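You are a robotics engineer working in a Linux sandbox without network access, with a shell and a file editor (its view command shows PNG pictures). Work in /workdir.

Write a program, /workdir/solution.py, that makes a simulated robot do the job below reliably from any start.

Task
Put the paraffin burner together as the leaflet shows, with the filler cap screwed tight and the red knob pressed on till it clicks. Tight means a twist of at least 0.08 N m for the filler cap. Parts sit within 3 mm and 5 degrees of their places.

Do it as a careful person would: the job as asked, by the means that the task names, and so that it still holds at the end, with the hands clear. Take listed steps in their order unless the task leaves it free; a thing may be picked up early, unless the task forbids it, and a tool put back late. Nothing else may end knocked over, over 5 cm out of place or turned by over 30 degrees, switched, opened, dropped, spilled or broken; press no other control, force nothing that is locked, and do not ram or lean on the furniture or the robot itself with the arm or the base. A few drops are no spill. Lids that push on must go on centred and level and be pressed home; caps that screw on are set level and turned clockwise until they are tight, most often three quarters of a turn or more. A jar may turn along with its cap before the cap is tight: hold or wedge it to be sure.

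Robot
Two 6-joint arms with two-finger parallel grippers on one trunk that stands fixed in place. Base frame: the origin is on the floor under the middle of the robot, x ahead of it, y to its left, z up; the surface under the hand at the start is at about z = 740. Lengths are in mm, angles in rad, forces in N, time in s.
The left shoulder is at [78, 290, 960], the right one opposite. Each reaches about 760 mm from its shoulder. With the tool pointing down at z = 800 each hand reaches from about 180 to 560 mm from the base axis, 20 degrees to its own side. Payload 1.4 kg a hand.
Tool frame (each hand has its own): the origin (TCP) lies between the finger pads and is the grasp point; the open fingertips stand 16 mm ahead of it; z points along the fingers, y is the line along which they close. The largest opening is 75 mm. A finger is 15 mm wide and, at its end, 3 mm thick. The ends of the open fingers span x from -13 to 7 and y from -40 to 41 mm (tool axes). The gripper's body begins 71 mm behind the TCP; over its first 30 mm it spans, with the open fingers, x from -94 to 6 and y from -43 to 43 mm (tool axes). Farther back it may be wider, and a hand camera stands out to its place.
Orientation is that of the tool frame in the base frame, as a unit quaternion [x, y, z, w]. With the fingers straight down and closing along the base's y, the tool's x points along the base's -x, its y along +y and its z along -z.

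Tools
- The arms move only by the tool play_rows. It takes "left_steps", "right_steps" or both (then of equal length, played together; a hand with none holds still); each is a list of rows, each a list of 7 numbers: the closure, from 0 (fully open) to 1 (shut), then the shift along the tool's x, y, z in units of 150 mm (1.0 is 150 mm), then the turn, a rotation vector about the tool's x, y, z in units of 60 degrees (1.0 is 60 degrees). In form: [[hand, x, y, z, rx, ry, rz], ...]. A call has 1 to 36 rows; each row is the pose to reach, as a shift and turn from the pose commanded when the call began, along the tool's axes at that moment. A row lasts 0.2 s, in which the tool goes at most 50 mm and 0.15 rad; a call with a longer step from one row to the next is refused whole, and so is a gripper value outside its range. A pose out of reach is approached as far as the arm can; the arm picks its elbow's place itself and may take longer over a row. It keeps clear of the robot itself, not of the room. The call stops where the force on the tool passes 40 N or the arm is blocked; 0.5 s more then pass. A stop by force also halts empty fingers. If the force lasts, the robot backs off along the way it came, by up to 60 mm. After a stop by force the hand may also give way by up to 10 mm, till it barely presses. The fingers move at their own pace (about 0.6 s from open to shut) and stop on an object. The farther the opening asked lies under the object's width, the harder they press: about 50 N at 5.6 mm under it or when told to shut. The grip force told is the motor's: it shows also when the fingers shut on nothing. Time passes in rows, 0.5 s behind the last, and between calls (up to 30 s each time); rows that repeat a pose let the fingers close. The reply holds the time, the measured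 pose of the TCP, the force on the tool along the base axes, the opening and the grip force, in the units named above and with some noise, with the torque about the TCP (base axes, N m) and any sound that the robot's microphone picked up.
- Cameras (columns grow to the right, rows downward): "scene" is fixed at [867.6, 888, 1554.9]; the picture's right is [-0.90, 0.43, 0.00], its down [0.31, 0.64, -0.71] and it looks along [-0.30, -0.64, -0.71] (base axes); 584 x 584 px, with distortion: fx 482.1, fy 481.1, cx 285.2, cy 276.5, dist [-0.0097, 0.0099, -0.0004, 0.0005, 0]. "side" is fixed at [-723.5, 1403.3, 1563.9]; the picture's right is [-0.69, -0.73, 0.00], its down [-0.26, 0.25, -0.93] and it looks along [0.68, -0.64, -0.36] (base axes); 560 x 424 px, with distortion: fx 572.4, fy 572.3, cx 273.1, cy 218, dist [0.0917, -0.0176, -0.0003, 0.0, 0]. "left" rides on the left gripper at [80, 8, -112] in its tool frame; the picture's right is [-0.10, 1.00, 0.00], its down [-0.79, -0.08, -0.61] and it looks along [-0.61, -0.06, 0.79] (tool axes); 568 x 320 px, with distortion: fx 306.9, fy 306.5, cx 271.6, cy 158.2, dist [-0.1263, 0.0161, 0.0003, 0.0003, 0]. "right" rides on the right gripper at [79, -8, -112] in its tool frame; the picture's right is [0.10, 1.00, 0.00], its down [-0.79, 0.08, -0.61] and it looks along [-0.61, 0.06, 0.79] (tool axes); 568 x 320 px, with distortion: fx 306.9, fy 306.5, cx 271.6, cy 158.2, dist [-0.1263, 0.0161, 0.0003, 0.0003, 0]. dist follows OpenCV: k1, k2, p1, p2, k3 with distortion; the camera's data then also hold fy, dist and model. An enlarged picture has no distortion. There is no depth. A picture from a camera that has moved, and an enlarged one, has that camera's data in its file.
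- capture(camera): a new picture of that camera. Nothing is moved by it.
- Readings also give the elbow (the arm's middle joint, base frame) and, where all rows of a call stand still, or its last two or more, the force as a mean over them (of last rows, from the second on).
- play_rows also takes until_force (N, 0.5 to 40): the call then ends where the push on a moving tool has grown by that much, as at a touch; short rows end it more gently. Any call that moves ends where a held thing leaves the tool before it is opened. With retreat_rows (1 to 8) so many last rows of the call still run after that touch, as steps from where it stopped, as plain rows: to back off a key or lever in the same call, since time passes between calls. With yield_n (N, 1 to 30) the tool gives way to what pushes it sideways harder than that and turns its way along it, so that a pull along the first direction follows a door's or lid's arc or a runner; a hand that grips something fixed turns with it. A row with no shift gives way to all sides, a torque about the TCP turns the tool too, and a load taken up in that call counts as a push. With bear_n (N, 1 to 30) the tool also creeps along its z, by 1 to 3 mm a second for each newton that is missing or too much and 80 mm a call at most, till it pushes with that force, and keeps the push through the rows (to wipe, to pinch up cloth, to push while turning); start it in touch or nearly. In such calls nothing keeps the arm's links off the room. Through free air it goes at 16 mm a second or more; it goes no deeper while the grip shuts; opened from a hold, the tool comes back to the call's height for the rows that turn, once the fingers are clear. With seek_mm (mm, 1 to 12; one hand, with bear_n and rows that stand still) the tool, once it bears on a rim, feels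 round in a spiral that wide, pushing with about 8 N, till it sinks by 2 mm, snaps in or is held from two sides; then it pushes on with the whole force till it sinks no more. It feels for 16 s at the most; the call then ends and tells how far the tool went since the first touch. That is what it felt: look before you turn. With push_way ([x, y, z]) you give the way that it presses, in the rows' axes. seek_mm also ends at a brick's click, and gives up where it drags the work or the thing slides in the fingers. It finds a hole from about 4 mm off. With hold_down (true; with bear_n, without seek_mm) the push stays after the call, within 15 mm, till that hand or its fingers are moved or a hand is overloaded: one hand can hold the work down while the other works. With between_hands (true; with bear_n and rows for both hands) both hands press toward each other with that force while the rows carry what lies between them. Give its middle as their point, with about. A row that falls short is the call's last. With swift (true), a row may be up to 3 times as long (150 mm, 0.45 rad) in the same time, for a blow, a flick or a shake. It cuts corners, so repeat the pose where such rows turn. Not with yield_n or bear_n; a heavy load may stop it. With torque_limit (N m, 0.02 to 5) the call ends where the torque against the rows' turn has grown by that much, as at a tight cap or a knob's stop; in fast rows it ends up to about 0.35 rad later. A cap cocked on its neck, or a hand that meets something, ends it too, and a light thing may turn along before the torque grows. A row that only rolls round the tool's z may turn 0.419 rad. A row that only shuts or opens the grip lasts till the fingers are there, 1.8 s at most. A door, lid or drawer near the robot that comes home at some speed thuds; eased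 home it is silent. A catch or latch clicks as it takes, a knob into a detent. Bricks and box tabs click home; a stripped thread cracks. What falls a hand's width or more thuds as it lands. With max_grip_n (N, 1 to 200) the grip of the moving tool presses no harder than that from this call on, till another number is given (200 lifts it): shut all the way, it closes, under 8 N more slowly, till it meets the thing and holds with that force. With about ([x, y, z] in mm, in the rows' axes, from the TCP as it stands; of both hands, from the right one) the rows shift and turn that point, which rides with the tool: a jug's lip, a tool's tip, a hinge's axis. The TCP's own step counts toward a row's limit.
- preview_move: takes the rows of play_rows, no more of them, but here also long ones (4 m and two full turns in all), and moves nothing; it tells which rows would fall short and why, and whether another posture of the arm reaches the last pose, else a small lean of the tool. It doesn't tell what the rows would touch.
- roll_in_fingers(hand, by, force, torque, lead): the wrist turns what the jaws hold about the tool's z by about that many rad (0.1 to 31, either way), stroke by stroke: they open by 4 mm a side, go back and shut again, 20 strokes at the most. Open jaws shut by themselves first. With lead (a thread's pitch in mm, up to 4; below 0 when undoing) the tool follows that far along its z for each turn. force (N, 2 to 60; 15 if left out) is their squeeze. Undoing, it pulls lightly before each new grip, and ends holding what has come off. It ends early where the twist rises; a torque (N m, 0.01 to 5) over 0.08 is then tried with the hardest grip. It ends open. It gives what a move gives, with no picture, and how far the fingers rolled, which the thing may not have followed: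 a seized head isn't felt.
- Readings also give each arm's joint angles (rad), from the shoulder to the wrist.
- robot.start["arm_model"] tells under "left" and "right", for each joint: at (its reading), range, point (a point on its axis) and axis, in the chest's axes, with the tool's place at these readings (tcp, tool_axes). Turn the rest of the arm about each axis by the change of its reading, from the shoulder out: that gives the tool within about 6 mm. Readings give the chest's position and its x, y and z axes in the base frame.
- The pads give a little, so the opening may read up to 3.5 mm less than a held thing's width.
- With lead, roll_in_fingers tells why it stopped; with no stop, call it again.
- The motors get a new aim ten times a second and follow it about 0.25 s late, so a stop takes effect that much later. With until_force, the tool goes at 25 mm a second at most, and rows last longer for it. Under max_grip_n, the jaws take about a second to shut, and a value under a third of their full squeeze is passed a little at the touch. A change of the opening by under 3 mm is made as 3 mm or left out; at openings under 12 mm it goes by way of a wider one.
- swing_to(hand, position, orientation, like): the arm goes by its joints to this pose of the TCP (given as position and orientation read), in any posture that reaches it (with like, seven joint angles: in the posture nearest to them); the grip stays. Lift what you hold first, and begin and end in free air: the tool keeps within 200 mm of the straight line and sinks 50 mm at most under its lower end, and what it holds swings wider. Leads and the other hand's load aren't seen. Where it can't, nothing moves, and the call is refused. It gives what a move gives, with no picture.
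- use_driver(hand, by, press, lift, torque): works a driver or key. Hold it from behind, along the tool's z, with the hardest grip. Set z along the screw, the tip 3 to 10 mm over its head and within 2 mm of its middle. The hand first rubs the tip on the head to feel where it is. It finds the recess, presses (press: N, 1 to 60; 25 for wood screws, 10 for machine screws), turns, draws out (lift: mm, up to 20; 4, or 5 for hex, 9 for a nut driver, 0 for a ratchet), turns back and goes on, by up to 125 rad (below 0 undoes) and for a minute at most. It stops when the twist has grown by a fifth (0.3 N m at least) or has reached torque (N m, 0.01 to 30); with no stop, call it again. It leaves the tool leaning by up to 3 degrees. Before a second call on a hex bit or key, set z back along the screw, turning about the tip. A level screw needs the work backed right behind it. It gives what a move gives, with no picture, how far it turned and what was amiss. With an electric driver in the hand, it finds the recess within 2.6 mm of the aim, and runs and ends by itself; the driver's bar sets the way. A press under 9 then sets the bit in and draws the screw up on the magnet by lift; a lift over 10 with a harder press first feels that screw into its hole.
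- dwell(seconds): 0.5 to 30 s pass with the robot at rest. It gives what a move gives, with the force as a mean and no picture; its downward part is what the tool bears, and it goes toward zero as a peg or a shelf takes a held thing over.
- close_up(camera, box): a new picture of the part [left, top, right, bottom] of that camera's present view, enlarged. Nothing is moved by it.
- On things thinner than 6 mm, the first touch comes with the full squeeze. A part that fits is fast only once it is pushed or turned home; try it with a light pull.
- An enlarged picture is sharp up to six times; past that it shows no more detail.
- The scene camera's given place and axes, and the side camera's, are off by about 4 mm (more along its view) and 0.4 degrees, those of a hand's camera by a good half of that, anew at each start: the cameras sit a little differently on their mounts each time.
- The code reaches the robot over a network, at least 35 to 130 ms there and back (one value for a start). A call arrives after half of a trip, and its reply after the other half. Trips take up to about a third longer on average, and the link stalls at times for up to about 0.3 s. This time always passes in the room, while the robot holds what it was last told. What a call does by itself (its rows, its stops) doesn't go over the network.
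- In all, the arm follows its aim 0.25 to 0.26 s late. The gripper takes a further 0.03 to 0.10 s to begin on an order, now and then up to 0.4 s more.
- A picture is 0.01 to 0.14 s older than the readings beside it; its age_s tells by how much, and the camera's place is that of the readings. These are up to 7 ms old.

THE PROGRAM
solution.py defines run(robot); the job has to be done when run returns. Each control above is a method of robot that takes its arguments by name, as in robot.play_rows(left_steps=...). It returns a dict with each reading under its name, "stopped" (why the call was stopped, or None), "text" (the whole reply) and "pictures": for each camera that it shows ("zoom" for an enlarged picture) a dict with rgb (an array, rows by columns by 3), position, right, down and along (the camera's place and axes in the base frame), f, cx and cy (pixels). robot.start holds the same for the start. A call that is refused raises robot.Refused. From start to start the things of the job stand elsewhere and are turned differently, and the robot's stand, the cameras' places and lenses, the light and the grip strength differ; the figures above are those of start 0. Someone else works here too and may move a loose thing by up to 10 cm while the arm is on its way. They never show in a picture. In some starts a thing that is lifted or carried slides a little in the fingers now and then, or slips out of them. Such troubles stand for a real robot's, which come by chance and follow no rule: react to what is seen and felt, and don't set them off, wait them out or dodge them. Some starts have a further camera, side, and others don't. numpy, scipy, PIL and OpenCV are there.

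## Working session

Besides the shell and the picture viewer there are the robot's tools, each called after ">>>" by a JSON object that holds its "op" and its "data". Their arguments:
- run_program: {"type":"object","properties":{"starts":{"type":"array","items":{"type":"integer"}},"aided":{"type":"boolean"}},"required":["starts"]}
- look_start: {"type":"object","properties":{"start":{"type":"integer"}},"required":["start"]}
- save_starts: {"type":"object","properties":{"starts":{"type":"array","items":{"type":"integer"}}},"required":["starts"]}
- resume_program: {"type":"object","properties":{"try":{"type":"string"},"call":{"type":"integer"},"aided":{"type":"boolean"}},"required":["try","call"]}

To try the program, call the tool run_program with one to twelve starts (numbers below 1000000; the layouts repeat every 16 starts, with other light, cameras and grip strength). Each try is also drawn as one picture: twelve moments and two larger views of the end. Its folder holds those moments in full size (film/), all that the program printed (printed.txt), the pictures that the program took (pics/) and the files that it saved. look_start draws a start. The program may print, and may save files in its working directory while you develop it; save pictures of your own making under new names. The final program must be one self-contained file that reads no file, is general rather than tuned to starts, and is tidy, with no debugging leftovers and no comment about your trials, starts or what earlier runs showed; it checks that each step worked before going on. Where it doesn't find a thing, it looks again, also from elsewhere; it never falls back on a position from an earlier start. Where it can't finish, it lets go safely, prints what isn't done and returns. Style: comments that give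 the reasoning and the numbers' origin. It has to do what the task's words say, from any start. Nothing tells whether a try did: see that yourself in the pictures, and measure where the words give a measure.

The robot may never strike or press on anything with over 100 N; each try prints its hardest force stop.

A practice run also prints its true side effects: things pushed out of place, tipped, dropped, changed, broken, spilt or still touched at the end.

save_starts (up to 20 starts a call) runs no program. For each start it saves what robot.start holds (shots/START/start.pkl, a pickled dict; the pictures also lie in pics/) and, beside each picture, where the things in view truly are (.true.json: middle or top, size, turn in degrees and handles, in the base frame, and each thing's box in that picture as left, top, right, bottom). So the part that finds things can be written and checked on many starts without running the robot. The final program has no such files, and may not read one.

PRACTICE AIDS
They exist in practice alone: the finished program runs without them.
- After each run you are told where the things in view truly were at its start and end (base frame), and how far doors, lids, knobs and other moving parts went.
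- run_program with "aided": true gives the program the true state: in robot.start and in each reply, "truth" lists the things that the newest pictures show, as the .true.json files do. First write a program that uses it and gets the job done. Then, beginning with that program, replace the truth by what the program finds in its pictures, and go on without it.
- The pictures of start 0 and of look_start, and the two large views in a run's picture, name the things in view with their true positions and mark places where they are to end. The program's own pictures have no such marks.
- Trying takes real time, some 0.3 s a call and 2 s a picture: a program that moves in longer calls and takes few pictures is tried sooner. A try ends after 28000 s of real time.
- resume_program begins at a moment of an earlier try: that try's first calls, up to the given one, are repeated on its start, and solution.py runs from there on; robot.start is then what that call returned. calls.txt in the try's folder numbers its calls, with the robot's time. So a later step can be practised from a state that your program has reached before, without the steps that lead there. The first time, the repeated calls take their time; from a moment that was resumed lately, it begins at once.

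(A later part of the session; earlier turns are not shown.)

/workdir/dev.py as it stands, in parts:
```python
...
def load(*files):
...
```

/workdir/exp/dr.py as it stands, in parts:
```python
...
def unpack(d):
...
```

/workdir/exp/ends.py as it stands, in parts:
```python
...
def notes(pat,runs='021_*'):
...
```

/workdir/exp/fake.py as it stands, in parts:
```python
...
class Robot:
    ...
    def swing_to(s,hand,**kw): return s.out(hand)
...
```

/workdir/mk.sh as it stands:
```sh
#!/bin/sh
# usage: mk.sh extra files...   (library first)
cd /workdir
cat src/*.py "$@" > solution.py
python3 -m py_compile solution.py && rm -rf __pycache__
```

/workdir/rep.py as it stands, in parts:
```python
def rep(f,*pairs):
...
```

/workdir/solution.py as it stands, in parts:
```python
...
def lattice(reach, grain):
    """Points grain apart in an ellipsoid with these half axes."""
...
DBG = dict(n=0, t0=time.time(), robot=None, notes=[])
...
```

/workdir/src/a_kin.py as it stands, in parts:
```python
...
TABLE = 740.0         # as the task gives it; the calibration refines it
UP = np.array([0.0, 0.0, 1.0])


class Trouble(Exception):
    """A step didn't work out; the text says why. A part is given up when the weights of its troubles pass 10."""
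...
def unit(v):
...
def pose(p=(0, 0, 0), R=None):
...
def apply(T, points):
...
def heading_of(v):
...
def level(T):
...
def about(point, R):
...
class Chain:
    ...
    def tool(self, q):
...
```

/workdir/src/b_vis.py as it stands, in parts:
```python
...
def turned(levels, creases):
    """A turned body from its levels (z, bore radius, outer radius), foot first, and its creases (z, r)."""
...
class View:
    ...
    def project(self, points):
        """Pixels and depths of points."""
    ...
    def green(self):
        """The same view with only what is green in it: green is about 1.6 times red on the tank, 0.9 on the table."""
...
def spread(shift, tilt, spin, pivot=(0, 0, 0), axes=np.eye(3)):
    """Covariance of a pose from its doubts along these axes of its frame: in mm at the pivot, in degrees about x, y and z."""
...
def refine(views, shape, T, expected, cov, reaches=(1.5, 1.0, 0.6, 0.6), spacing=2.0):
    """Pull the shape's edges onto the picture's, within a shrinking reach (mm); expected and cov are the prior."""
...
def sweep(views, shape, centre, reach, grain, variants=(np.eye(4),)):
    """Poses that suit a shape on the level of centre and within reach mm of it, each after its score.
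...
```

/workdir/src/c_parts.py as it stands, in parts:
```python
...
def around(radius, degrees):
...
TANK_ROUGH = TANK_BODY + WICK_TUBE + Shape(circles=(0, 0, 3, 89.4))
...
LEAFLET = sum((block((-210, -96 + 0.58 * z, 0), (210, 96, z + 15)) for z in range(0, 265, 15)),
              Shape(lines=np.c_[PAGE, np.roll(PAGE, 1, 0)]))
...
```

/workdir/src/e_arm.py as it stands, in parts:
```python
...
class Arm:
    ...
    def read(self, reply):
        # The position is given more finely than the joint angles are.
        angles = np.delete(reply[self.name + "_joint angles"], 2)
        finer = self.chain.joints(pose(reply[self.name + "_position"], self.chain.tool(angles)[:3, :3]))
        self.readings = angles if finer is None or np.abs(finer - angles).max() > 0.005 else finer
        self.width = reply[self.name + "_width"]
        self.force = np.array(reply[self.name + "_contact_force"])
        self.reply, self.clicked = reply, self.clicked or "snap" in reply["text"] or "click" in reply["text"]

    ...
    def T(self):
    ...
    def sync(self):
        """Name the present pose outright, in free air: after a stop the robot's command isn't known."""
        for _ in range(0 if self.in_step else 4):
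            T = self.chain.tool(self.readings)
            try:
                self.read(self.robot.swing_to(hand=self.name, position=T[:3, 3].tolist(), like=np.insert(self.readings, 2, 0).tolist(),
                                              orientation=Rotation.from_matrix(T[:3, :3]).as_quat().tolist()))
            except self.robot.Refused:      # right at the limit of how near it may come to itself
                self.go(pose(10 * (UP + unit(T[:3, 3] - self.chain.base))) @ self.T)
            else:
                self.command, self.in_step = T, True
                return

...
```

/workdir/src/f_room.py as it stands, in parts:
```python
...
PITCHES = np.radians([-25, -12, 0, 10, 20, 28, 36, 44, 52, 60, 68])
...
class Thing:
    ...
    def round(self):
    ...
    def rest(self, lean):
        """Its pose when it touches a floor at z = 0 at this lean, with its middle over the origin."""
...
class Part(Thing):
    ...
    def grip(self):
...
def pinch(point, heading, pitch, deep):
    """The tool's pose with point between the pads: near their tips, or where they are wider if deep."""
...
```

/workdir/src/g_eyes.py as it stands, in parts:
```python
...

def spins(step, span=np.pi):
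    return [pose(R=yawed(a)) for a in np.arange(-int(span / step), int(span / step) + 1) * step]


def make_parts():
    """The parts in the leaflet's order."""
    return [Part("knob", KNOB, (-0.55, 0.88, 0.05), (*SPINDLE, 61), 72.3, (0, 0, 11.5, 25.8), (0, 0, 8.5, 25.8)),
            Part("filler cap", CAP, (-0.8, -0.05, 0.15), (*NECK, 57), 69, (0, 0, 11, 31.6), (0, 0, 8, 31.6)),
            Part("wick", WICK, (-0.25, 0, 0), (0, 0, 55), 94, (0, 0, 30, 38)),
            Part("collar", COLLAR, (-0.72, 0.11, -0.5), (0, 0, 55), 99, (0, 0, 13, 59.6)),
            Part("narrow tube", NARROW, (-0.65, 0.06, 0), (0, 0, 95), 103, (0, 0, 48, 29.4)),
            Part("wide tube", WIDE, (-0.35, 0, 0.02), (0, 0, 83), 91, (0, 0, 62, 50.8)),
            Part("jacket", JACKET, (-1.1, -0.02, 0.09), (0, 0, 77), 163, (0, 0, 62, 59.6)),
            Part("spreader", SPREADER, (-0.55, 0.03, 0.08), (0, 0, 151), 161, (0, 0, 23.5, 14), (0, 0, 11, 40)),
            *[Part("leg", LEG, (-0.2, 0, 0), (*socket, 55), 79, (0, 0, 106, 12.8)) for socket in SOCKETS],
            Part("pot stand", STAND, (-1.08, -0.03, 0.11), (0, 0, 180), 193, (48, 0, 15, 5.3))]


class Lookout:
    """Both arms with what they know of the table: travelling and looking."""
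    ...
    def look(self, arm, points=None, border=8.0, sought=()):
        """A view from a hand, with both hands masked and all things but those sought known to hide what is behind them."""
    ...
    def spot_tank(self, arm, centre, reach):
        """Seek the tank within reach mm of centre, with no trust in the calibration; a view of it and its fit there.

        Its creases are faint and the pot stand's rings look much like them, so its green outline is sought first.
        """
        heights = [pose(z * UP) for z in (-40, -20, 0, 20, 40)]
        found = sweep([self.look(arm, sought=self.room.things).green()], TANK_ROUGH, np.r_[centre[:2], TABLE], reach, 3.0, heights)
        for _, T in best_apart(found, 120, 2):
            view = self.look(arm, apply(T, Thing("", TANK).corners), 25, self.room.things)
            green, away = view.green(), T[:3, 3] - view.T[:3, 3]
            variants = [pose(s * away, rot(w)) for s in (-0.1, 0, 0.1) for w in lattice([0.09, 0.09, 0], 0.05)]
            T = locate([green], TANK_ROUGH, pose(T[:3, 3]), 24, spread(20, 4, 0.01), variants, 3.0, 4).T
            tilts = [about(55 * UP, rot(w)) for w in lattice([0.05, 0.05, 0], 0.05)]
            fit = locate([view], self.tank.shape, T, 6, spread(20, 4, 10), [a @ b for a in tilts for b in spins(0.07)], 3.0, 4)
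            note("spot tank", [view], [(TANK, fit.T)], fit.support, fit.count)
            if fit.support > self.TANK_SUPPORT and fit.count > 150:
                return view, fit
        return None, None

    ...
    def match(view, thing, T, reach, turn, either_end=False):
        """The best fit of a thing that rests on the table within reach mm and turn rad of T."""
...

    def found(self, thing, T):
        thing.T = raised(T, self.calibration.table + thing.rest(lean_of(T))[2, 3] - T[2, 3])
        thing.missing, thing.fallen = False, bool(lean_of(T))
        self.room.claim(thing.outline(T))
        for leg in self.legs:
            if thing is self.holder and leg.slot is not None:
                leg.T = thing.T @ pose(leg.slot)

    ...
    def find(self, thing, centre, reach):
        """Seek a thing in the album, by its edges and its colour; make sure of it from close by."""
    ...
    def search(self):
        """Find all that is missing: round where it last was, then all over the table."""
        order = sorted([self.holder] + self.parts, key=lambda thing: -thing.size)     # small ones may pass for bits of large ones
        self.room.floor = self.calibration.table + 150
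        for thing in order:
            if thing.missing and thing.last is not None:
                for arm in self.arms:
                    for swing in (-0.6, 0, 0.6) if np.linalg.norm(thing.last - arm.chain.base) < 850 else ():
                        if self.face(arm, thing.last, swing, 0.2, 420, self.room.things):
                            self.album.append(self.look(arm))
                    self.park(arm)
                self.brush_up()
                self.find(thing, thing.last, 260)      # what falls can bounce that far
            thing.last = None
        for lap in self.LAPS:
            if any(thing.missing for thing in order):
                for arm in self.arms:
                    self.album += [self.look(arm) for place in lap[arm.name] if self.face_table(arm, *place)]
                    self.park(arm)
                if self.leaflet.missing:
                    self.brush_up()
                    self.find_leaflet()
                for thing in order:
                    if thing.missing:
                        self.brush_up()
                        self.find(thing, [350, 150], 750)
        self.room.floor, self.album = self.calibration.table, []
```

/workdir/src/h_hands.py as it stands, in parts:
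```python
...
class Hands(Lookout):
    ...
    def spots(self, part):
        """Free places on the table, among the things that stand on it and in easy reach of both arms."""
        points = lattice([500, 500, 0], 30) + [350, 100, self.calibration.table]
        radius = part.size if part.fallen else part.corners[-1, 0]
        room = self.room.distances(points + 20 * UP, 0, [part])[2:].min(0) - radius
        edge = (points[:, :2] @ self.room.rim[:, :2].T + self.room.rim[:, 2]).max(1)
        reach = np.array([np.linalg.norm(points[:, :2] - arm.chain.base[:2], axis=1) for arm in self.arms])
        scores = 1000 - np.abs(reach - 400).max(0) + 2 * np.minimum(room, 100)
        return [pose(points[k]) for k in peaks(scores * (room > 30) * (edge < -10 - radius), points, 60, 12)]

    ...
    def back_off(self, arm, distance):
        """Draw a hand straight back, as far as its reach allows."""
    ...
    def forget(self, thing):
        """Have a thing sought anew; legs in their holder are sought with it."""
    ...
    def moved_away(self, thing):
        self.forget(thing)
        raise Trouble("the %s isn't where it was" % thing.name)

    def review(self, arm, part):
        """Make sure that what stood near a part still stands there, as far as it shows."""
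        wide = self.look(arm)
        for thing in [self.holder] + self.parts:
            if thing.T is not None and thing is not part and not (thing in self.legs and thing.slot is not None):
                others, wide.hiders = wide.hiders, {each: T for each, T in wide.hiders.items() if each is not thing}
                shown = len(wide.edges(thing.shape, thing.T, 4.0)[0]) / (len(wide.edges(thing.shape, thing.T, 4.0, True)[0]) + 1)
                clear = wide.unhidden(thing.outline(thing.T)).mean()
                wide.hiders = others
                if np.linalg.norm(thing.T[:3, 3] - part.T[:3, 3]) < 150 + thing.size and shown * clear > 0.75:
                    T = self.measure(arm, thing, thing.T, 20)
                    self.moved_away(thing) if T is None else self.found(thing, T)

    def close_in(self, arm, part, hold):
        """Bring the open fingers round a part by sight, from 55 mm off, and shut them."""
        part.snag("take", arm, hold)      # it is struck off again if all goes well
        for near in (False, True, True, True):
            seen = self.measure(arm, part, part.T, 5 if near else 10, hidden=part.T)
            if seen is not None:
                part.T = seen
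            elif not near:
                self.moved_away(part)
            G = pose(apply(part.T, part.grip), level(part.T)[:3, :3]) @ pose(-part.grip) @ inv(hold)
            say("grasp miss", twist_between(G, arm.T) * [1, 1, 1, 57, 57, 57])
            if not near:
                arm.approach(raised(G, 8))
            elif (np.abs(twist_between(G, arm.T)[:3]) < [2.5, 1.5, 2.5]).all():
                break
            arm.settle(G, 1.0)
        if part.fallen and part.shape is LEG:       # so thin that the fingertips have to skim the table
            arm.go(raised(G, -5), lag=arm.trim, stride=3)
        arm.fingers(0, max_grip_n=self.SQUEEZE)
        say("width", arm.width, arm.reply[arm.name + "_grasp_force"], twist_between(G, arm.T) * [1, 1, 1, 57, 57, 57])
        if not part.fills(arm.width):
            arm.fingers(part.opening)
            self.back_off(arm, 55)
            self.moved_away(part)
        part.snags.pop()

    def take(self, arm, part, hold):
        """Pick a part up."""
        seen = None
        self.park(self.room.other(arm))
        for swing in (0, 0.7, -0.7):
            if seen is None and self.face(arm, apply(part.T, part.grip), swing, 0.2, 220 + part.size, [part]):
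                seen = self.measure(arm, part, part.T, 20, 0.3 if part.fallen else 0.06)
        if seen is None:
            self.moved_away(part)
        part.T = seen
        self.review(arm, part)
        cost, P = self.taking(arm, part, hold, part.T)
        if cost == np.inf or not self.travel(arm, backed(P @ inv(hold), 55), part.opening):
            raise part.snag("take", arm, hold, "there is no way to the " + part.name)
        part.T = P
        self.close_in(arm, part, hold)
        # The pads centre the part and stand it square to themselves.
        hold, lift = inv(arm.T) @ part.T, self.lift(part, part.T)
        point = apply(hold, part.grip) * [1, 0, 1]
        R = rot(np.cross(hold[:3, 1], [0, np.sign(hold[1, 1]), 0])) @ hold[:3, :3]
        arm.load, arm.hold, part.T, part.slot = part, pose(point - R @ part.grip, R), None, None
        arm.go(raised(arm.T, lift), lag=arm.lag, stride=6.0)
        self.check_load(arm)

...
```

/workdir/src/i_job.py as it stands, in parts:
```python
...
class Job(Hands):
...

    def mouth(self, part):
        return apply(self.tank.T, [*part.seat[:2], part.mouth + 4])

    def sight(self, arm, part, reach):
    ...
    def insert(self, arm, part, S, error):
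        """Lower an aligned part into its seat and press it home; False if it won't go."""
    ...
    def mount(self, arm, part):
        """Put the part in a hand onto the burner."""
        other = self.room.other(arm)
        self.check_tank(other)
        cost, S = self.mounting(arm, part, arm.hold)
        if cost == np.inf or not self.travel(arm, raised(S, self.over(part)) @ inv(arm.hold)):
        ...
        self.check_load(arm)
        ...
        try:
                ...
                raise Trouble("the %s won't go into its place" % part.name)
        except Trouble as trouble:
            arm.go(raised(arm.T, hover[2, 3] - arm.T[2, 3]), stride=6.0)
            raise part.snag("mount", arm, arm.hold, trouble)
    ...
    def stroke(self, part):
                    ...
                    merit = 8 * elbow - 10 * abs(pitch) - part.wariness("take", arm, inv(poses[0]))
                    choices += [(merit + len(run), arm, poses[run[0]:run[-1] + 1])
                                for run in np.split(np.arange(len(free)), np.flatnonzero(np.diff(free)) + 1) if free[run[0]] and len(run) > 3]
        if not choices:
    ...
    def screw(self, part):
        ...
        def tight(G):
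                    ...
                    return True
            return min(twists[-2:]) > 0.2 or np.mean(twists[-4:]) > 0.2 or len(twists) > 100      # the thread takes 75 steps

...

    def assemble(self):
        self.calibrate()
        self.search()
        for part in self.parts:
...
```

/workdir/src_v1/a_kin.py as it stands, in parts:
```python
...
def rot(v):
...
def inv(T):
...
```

```bash
cd /workdir && cat exp/ends.py && cat > exp/vote.py <<'E'
from ends import *
def mottle(view, T):
    eye = apply(inv(T), view.T[:3, 3])
    grid = [[(*around(19, np.degrees(heading_of(eye)) + a), z) for a in range(-50, 51, 4)] for z in np.r_[3:20:2, 25:42:2]]
    uv, depth = view.project(apply(T, grid))
    image = cv2.GaussianBlur(np.log(view.rgb.mean(2, dtype=np.float32) + 10), (0, 0), view.f[0] / depth.mean())
    metal, cloth = np.median(np.abs(np.diff(cv2.remap(image, uv.astype(np.float32), None, cv2.INTER_LINEAR).reshape(2, 9, -1), 2, 1)), (1, 2))
    return (cloth - metal) / (cloth + metal + 1e-6)
part=[p for p in make_parts() if p.name=='wick'][0]
out=[]
for r,n in notes('see wick','02[1356]_*'):
    if n['rest'][0]>.4 and n['rest'][4]>=20:
        v=unpack(n['views'][0]); T=level(n['items'][0][1])
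        f=[Lookout.match(v,part,P,5,.06) for P in (T,T@about(part.middle,rot([0,np.pi,0])))]
        out.append((f[0].support,f[0].support-f[1].support,mottle(v,f[0].T))); print(r[-12:],np.round(out[-1],2),flush=True)
o=np.array(out); print(o.mean(0),o.std(0),(o<0).mean(0),np.corrcoef(o.T))
E
cd exp && OMP_NUM_THREADS=1 timeout 550 python3 vote.py | awk '{printf "%s | ", $0} END {print ""}'
```

```text
from dr import *
import re
def notes(pat,runs='021_*'):
    for r in sorted(glob.glob('/workdir/runs/'+runs)):
        for l in open(r+'/log.txt'):
            m=re.search(r'#(\d+) '+pat,l)
            if m: yield r,pickle.load(open(r+'/n%03d.pkl'%int(m[1]),'rb'))
if __name__=='__main__':
  ims=[]
  for name in ('wick','narrow tube','wide tube','jacket'):
    L=list(notes('after '+name))
    for r,n in L[:5]:
        v=unpack(n['views'][0]); sh,T=n['items'][1]; sh=Shape(**sh); t=Thing('',sh)
        uv,z=v.project(apply(T,t.middle)); h=t.size*v.f[0]/z; sc=110/h
        im=(255*(v.rgb[:,:,::-1]/255.)**.7).astype(np.uint8)
        ims.append(cv2.warpAffine(im,np.array([[-sc,0,100+uv[0]*sc],[0,-sc,110+uv[1]*sc]]),(200,220),flags=cv2.INTER_CUBIC))
  grid(ims,5)
021_start112 [0.56 0.17 0.29] | 021_start112 [0.5  0.11 0.43] | 021_start112 [0.59 0.18 0.47] | 021_start114 [0.63 0.29 0.43] | 021_start114 [0.64 0.22 0.58] | 021_start114 [0.62 0.21 0.32] | 021_start116 [ 0.52  0.04 -0.56] | 021_start116 [0.65 0.24 0.16] | 021_start116 [0.6  0.2  0.32] | 021_start116 [0.65 0.25 0.38] | 021_start118 [0.66 0.21 0.26] | 021_start118 [0.62 0.2  0.56] | 021_start119 [0.58 0.13 0.34] | 021_start119 [0.59 0.17 0.48] | 021_start120 [0.61 0.14 0.3 ] | 021_start120 [0.59 0.15 0.61] | 021_start122 [0.6  0.19 0.2 ] | 021_start122 [0.61 0.2  0.42] | 021_start123 [0.53 0.14 0.42] | 021_start123 [0.55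 0.12 0.44] | 021_start123 [ 0.44 -0.17 -0.41] | 021_start123 [ 0.42 -0.18 -0.27] | /023_start60 [0.6  0.18 0.21] | /023_start60 [0.61 0.2  0.32] | /023_start61 [0.61 0.17 0.44] | /023_start61 [0.52 0.14 0.55] | /023_start61 [0.49 0.09 0.31] | /023_start61 [0.49 0.14 0.46] | /023_start61 [0.48 0.11 0.47] | /023_start62 [0.62 0.2  0.18] | /023_start62 [0.62 0.2  0.47] | /023_start62 [0.53 0.14 0.63] | /023_start63 [0.64 0.16 0.28] | /023_start63 [0.6  0.15 0.5 ] | /023_start63 [ 0.53 -0.05  0.39] | 025_start124 [0.61 0.17 0.28] | 025_start124 [0.56 0.19 0.28] | 025_start125 [0.63 0.19 0.38] | 025_start125 [0.51 0.1  0.3 ] | 025_start126 [0.6  0.18 0.18] | 025_start126 [0.62 0.21 0.45] | 025_start127 [0.62 0.17 0.21] | 025_start127 [0.61 0.19 0.4 ] | 025_start129 [0.51 0.16 0.25] | 025_start129 [0.54 0.2  0.41] | 025_start129 [0.45 0.1  0.3 ] | 025_start129 [0.59 0.19 0.44] | 025_start131 [0.6  0.18 0.18] | 025_start131 [0.55 0.17 0.32] | 025_start133 [0.6  0.18 0.3 ] | 025_start133 [0.57 0.14 0.34] | 025_start137 [0.64 0.2  0.24] | 025_start137 [0.47 0.09 0.41] | 025_start137 [0.64 0.22 0.32] | 026_start135 [0.58 0.14 0.37] | 026_start135 [0.57 0.14 0.5 ] | 026_start138 [0.58 0.17 0.28] | 026_start138 [0.61 0.22 0.4 ] | 026_start139 [0.56 0.12 0.58] | 026_start139 [0.56 0.14 0.29] | 026_start141 [0.62 0.19 0.41] | 026_start141 [0.53 0.12 0.36] | 026_start144 [0.58 0.19 0.33] | 026_start144 [0.51 0.1  0.37] | 026_start144 [0.58 0.18 0.45] | 026_start144 [0.54 0.14 0.64] | 026_start144 [0.61 0.2  0.42] | 026_start146 [0.46 0.17 0.48] | 026_start146 [0.54 0.2  0.52] | 026_start146 [0.51 0.13 0.71] | 026_start148 [ 0.45  0.05 -0.39] | 026_start148 [0.57 0.19 0.12] | 026_start148 [0.54 0.18 0.35] | 026_start148 [0.61 0.23 0.37] | 026_start149 [0.6  0.18 0.17] | 026_start149 [0.54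 0.13 0.39] | 026_start150 [0.56 0.19 0.25] | 026_start150 [0.58 0.18 0.56] | 026_start151 [0.56 0.11 0.34] | 026_start151 [0.55 0.15 0.36] | 026_start152 [0.62 0.15 0.32] | 026_start152 [0.61 0.16 0.53] | 026_start153 [0.63 0.19 0.42] | 026_start153 [0.51 0.14 0.51] | 026_start153 [0.65 0.24 0.54] | [0.57 0.16 0.34] [0.05 0.07 0.21] [0.   0.04 0.05] [[1.   0.73 0.25] |  [0.73 1.   0.49] |  [0.25 0.49 1.  ]] | 
```

```bash
cd /workdir && python3 - <<'E'
from rep import *
rep('src/i_job.py',
'''            except Trouble as trouble:
                print("On leaving: %s." % trouble)''', '''            except (Trouble, self.robot.Refused) as trouble:
                print("On leaving: %s." % trouble)''',
'''    except Trouble as trouble:
        print("Given up''', '''    except (Trouble, robot.Refused) as trouble:
        print("Given up''',
'''                    choices += [(merit + len(run), arm, poses[run[0]:run[-1] + 1])
                                for run in np.split(np.arange(len(free)), np.flatnonzero(np.diff(free)) + 1) if free[run[0]] and len(run) > 3]''',
'''                    spans = np.split(np.arange(len(free)), np.flatnonzero(np.diff(free)) + 1)
                    choices += [(merit + len(s), arm, poses[s[0]:s[-1] + 1]) for s in spans if free[s[0]] and len(s) > 3]''',
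'''            return min(twists[-2:]) > 0.2 or np.mean(twists[-4:]) > 0.2 or len(twists) > 100      # the thread takes 75 steps''',
'''            # The thread has just over two turns, so after 100 steps the pads have long been slipping on a tight cap.
            return min(twists[-2:]) > 0.2 or np.mean(twists[-4:]) > 0.2 or len(twists) > 100''',
'''    def assemble(self):
''', '''    def assemble(self):
        """The parts in order; if one can't be put in place, those after it are left where they are."""
''',
'''    def mouth(self, part):
''', '''    def mouth(self, part):
        """The point just over where a part has to go in."""
''')
rep('src/a_kin.py', 'UP = np.array([0.0, 0.0, 1.0])\n', 'UP = np.array([0.0, 0.0, 1.0])\nAHEAD = (350, 100)    # about the middle of the table in front of the robot\n')
rep('src/g_eyes.py', 'self.find(thing, [350, 150], 750)', 'self.find(thing, AHEAD, 780)',
'''def spins(step, span=np.pi):
''', '''def spins(step, span=np.pi):
    """Turns about z, step apart, to both sides."""
''',
'''    """The parts in the leaflet's order."""''', '''    """The parts in the leaflet's order. Seats and grips follow from the shapes; the tints were measured in pictures."""''',
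'''    def found(self, thing, T):
''', '''    def found(self, thing, T):
        """Note that a thing rests on the table at T."""
''')
rep('src/h_hands.py', 'lattice([500, 500, 0], 30) + [350, 100, self.calibration.table]', 'lattice([500, 500, 0], 30) + [*AHEAD, self.calibration.table]',
'''                    self.moved_away(thing) if T is None else self.found(thing, T)
''', '''                    if T is None:
                        raise self.moved_away(thing)
                    self.found(thing, T)
''',
'''        self.forget(thing)
        raise Trouble("the %s isn't where it was" % thing.name)''', '''        self.forget(thing)
        return Trouble("the %s isn't where it was" % thing.name)''',
'''            elif not near:
                self.moved_away(part)''', '''            elif not near:
                raise self.moved_away(part)''',
'''            self.back_off(arm, 55)
            self.moved_away(part)''', '''            self.back_off(arm, 55)
            raise self.moved_away(part)''',
'''        if seen is None:
            self.moved_away(part)''', '''        if seen is None:
            raise self.moved_away(part)''')
rep('src/e_arm.py', '        self.force = np.array(reply[self.name + "_contact_force"])\n', '        self.force = np.array(reply[self.name + "_contact_force"]) # DBG\n')
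E
cat > fin.sh <<'E'
#!/bin/sh
cd /workdir
cat src/*.py | grep -v -E '\bsay\(|\bnote\(|DBG' > solution.py
python3 -m py_compile solution.py && rm -rf __pycache__
E
chmod +x fin.sh; ./fin.sh; grep -n "moved_away" solution.py; awk 'length>130 {print FILENAME":"FNR": "$0}' solution.py; python3 - <<'E'
import pickle,numpy as np
L=pickle.load(open('/workdir/layouts.pkl','rb'))
P=np.array([t['centre'][:2] for n in (L if isinstance(L,dict) else range(len(L))) for t in L[n]])
print(P.min(0),P.max(0),np.linalg.norm(P-[350,100],axis=1).max(),np.linalg.norm(P-[350,150],axis=1).max())
E
```

```text
1603:    def moved_away(self, thing):
1619:                        raise self.moved_away(thing)
1630:                raise self.moved_away(part)
1643:            raise self.moved_away(part)
1654:            raise self.moved_away(part)
solution.py:553:     return turned([(0, bore, radius), (12, bore, radius), (12, 0, radius), (height - chamfer, 0, radius), (height, 0, radius - chamfer)],
solution.py:902:                 self.read(self.robot.swing_to(hand=self.name, position=T[:3, 3].tolist(), like=np.insert(self.readings, 2, 0).tolist(),
solution.py:1036:         return [inv(pinch(self.grip, heading, pitch, self.grip[2] > 25)) for pitch in PITCHES for heading in (0, np.pi)[:2 - self.round]]
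solution.py:1142:         line = point + unit(eye - point) * np.arange(min(35 / np.hypot(*unit(eye - point)[:2]), 70), np.linalg.norm(eye - point), 5)[:, None]
solution.py:1282:         choices = np.stack(np.meshgrid(np.arange(-6, 7) * 0.2, np.arange(-2, 8) * 0.15, np.arange(150, 700, 35)), -1).reshape(-1, 3)
solution.py:1308:         found = sweep([self.look(arm, sought=self.room.things).green()], TANK_ROUGH, np.r_[centre[:2], TABLE], reach, 3.0, heights)
solution.py:1359:         variants = [pose(eye * nearer) @ V for nearer, _, _ in lattice([max(12 / np.linalg.norm(eye), 0.03), 0, 0], 0.025) for V in turns]
solution.py:1423:         fits = [(score, refine(self.album, LEAFLET, T, T, spread([15, 15, 1], 0.1, 4), (12, 8, 5, 3, 2), 6.0)) for score, T in found[:4]]
solution.py:1484:     PUSHES = (0, 0, 0.5, 1, 2, 4, 7, 12, 18, 24, 30, 36)   # N; the task gives up to about 25 for a push fit, and friction takes some
solution.py:1556:         relays += [(cost + 16 * askew ** 2, S @ part.rest(askew)) for cost, S in relays for askew in (0.25, -0.25, 0.5, -0.5) if squat]
[   7. -431.] [775. 791.] 734.1559779774323 687.302698961673
```

```bash
cd /workdir && python3 - <<'E'
from rep import *
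rep('src/a_kin.py', 'AHEAD = (350, 100)    # about the middle of the table in front of the robot', 'AHEAD = (350, 150)    # about the middle of the worktop, which reaches farther to the left')
rep('src/g_eyes.py', 'AHEAD, 780', 'AHEAD, 750',
'''        choices = np.stack(np.meshgrid(np.arange(-6, 7) * 0.2, np.arange(-2, 8) * 0.15, np.arange(150, 700, 35)), -1).reshape(-1, 3)
''', '''        grid = np.meshgrid(np.arange(-6, 7) * 0.2, np.arange(-2, 8) * 0.15, np.arange(150, 700, 35))
        choices = np.stack(grid, -1).reshape(-1, 3)
''',
'''        heights = [pose(z * UP) for z in (-40, -20, 0, 20, 40)]
        found = sweep([self.look(arm, sought=self.room.things).green()], TANK_ROUGH, np.r_[centre[:2], TABLE], reach, 3.0, heights)
''', '''        wide, heights = self.look(arm, sought=self.room.things), [pose(z * UP) for z in (-40, -20, 0, 20, 40)]
        found = sweep([wide.green()], TANK_ROUGH, np.r_[centre[:2], TABLE], reach, 3.0, heights)
''',
'''        variants = [pose(eye * nearer) @ V for nearer, _, _ in lattice([max(12 / np.linalg.norm(eye), 0.03), 0, 0], 0.025) for V in turns]
''', '''        shares = lattice([max(12 / np.linalg.norm(eye), 0.03), 0, 0], 0.025)[:, 0]
        variants = [pose(eye * share) @ V for share in shares for V in turns]
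''',
'''        fits = [(score, refine(self.album, LEAFLET, T, T, spread([15, 15, 1], 0.1, 4), (12, 8, 5, 3, 2), 6.0)) for score, T in found[:4]]
''', '''        cov = spread([15, 15, 1], 0.1, 4)
        fits = [(score, refine(self.album, LEAFLET, T, T, cov, (12, 8, 5, 3, 2), 6.0)) for score, T in found[:4]]
''')
rep('src/c_parts.py',
'''    return turned([(0, bore, radius), (12, bore, radius), (12, 0, radius), (height - chamfer, 0, radius), (height, 0, radius - chamfer)],
                  [(0, bore), (0, radius), (height - chamfer, radius), (height, radius - chamfer)])''',
'''    levels = [(0, bore, radius), (12, bore, radius), (12, 0, radius), (height - chamfer, 0, radius), (height, 0, radius - chamfer)]
    return turned(levels, [(0, bore), (0, radius), (height - chamfer, radius), (height, radius - chamfer)])''')
rep('src/e_arm.py',
'''            T = self.chain.tool(self.readings)
            try:
                self.read(self.robot.swing_to(hand=self.name, position=T[:3, 3].tolist(), like=np.insert(self.readings, 2, 0).tolist(),
''', '''            T, like = self.chain.tool(self.readings), np.insert(self.readings, 2, 0).tolist()
            try:
                self.read(self.robot.swing_to(hand=self.name, position=T[:3, 3].tolist(), like=like,
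''')
rep('src/f_room.py',
'''        return [inv(pinch(self.grip, heading, pitch, self.grip[2] > 25)) for pitch in PITCHES for heading in (0, np.pi)[:2 - self.round]]''',
'''        headings = (0,) if self.round else (0, np.pi)
        return [inv(pinch(self.grip, heading, pitch, self.grip[2] > 25)) for pitch in PITCHES for heading in headings]''',
'''        line = point + unit(eye - point) * np.arange(min(35 / np.hypot(*unit(eye - point)[:2]), 70), np.linalg.norm(eye - point), 5)[:, None]
        other = self.other(arm)
''', '''        other, way = self.other(arm), unit(eye - point)
        line = point + way * np.arange(min(35 / np.hypot(*way[:2]), 70), np.linalg.norm(eye - point), 5)[:, None]
''')
rep('src/h_hands.py',
'''    PUSHES = (0, 0, 0.5, 1, 2, 4, 7, 12, 18, 24, 30, 36)   # N; the task gives up to about 25 for a push fit, and friction takes some
''', '''    # N; the task gives up to about 25 for a push fit, and the joints' friction takes some.
    PUSHES = (0, 0, 0.5, 1, 2, 4, 7, 12, 18, 24, 30, 36)
''',
'''        relays += [(cost + 16 * askew ** 2, S @ part.rest(askew)) for cost, S in relays for askew in (0.25, -0.25, 0.5, -0.5) if squat]
''', '''        if squat:
            relays += [(cost + 16 * askew ** 2, S @ part.rest(askew)) for cost, S in relays for askew in (0.25, -0.25, 0.5, -0.5)]
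''')
E
./mk.sh exp/dbg.py; OMP_NUM_THREADS=1 timeout 500 python3 exp/fake.py 0,9 ; cp -r src src_bak6; nproc
```

```text
== layout 0 done cpu 72 s, robot 1233 s  |knob 3.6 l 0 |filler cap 5.3 l 10 screw l0/25 |wick 2.9 l 20 |collar 5.7 l 20 |narrow tube 6.5 l 60 |wide tube 1.4 l 20 |jacket 11.0 r 68 |spreader 9.1 l 28 |leg 3.2 l 36 NOFACE NOFACE NOFACE |leg 4.5 l 52 NOFACE NOFACE NOFACE |leg 6.3 r 60 |pot stand 7.2 l 20
== layout 9 done cpu 80 s, robot 1327 s  |knob 5.1 l 20 |filler cap 5.4 l 10 screw l0/25 |wick 2.3 l 20 |collar 28.7 r 58 (direct inf) ->[380 210][ 0 58 0] |collar 5.7 l 20 |narrow tube 1.3 l 20 |wide tube 2.0 l 28 |jacket 12.9 r 52 (direct 13) ->[380 90][ 0 52 0] |jacket 3.2 l 28 |spreader 9.0 l 28 |leg 2.9 l 36 |leg 3.2 l 36 |leg 4.4 l 52 |pot stand 6.5 l 20
2
```

```bash
cd /workdir && ./mk.sh exp/dbg.py exp/e13.py
```

```text
(no output)
```

>>> {"op": "run_program", "data": {"starts": [77,78,79], "aided": true}}

```text
start 77: the program ran to its end; ended at 1093 s after 297 calls; force stops 0; side effects: none; picture: runs/027_start77/film.png
truly, at the start (base frame, mm): paraffin burner tank middle [534.0, 136.0, 791.0], turned -102.0 degrees; burner wick middle [581.0, -83.0, 762.0], turned 3.0 degrees; burner collar middle [385.0, -38.0, 758.0], turned -124.0 degrees; narrow flame tube middle [363.0, -340.0, 773.0], turned -48.0 degrees; wide flame tube middle [358.0, 197.0, 780.0], turned -36.0 degrees; burner jacket middle [253.0, -167.0, 780.0], turned -174.0 degrees; flame spreader middle [644.0, -294.0, 754.0], turned 102.0 degrees; burner leg middle [467.0, -155.0, 819.0], turned -83.0 degrees; burner leg middle [473.0, -205.0, 819.0], turned -83.0 degrees; burner leg middle [479.0, -254.0, 819.0], turned -83.0 degrees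; pot stand middle [631.0, 411.0, 753.0], turned 91.0 degrees; filler cap middle [346.0, 275.0, 749.0], turned -165.0 degrees; wick knob middle [462.0, 395.0, 749.0], turned -117.0 degrees; leg holder middle [473.0, -205.0, 756.0], turned -83.0 degrees
truly, at the end (base frame, mm): paraffin burner tank middle [534.0, 136.0, 791.0], turned -102.0 degrees; burner wick middle [581.0, -83.0, 762.0], turned 3.0 degrees; burner collar middle [385.0, -38.0, 758.0], turned -124.0 degrees; narrow flame tube middle [363.0, -340.0, 773.0], turned -48.0 degrees; wide flame tube middle [358.0, 197.0, 780.0], turned -36.0 degrees; burner jacket middle [253.0, -167.0, 780.0], turned -174.0 degrees; flame spreader middle [644.0, -294.0, 754.0], turned 102.0 degrees; burner leg middle [460.0, -147.0, 820.0], turned -80.0 degrees; burner leg middle [477.0, -228.0, 830.0], turned -82.0 degrees; burner leg middle [479.0, -257.0, 820.0], turned -82.0 degrees; pot stand middle [631.0, 411.0, 753.0], turned 91.0 degrees; filler cap middle [346.0, 275.0, 749.0], turned -165.0 degrees; wick knob middle [462.0, 395.0, 749.0], turned -117.0 degrees; leg holder middle [473.0, -202.0, 756.0], turned -83.0 degrees

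start 78: the program ran to its end; ended at 827 s after 248 calls; force stops 0; side effects: none; picture: runs/027_start78/film.png
truly, at the start (base frame, mm): paraffin burner tank middle [517.0, 268.0, 791.0], turned -89.0 degrees; burner wick middle [534.0, 73.0, 762.0], turned -175.0 degrees; burner collar middle [258.0, -88.0, 758.0], turned -158.0 degrees; narrow flame tube middle [399.0, 135.0, 773.0], turned 34.0 degrees; wide flame tube middle [314.0, 222.0, 780.0], turned 87.0 degrees; burner jacket middle [718.0, -75.0, 780.0], turned 179.0 degrees; flame spreader middle [410.0, -250.0, 754.0], turned -40.0 degrees; burner leg middle [487.0, -148.0, 819.0], turned -84.0 degrees; burner leg middle [492.0, -197.0, 819.0], turned -84.0 degrees; burner leg middle [498.0, -247.0, 819.0], turned -84.0 degrees; pot stand middle [597.0, 584.0, 753.0], turned -142.0 degrees; filler cap middle [378.0, 421.0, 749.0], turned 31.0 degrees; wick knob middle [283.0, 290.0, 749.0], turned -66.0 degrees; leg holder middle [492.0, -197.0, 756.0], turned -84.0 degrees
truly, at the end (base frame, mm): paraffin burner tank middle [517.0, 268.0, 791.0], turned -89.0 degrees; burner wick middle [534.0, 73.0, 762.0], turned -175.0 degrees; burner collar middle [258.0, -88.0, 758.0], turned -158.0 degrees; narrow flame tube middle [399.0, 135.0, 773.0], turned 34.0 degrees; wide flame tube middle [314.0, 222.0, 780.0], turned 87.0 degrees; burner jacket middle [718.0, -75.0, 780.0], turned 179.0 degrees; flame spreader middle [410.0, -250.0, 754.0], turned -40.0 degrees; burner leg middle [466.0, -70.0, 747.0], turned 54.0 degrees; burner leg middle [658.0, -227.0, 747.0], turned 12.0 degrees; burner leg middle [494.0, -245.0, 819.0], turned -57.0 degrees; pot stand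 middle [597.0, 584.0, 753.0], turned -142.0 degrees; filler cap middle [378.0, 421.0, 749.0], turned 31.0 degrees; wick knob middle [283.0, 290.0, 749.0], turned -66.0 degrees; leg holder middle [489.0, -195.0, 756.0], turned -85.0 degrees

start 79: the program ran to its end; ended at 1425 s after 375 calls; force stops 0; side effects: none; picture: runs/027_start79/film.png
truly, at the start (base frame, mm): paraffin burner tank middle [539.0, 186.0, 791.0], turned -168.0 degrees; burner wick middle [516.0, 15.0, 762.0], turned 16.0 degrees; burner collar middle [303.0, -224.0, 758.0], turned -87.0 degrees; narrow flame tube middle [691.0, -217.0, 773.0], turned -150.0 degrees; wide flame tube middle [520.0, 413.0, 780.0], turned -37.0 degrees; burner jacket middle [710.0, -22.0, 780.0], turned 32.0 degrees; flame spreader middle [347.0, -143.0, 754.0], turned -154.0 degrees; burner leg middle [523.0, -175.0, 819.0], turned -99.0 degrees; burner leg middle [515.0, -224.0, 819.0], turned -99.0 degrees; burner leg middle [507.0, -274.0, 819.0], turned -99.0 degrees; pot stand middle [390.0, 601.0, 753.0], turned -128.0 degrees; filler cap middle [406.0, 388.0, 749.0], turned -21.0 degrees; wick knob middle [291.0, 277.0, 749.0], turned 139.0 degrees; leg holder middle [515.0, -224.0, 756.0], turned -99.0 degrees
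truly, at the end (base frame, mm): paraffin burner tank middle [539.0, 186.0, 791.0], turned -168.0 degrees; burner wick middle [516.0, 15.0, 762.0], turned 16.0 degrees; burner collar middle [303.0, -224.0, 758.0], turned -87.0 degrees; narrow flame tube middle [691.0, -217.0, 773.0], turned -150.0 degrees; wide flame tube middle [520.0, 413.0, 780.0], turned -37.0 degrees; burner jacket middle [710.0, -22.0, 780.0], turned 32.0 degrees; flame spreader middle [347.0, -143.0, 754.0], turned -154.0 degrees; burner leg middle [518.0, -171.0, 819.0], turned -101.0 degrees; burner leg middle [511.0, -220.0, 819.0], turned -125.0 degrees; burner leg middle [373.0, 0.0, 810.0], turned -57.0 degrees; pot stand middle [390.0, 601.0, 753.0], turned -128.0 degrees; filler cap middle [406.0, 388.0, 749.0], turned -21.0 degrees; wick knob middle [291.0, 277.0, 749.0], turned 139.0 degrees; leg holder middle [511.0, -220.0, 756.0], turned -100.0 degrees; burner leaflet middle [784.0, 304.0, 873.0], turned -93.0 degrees
```

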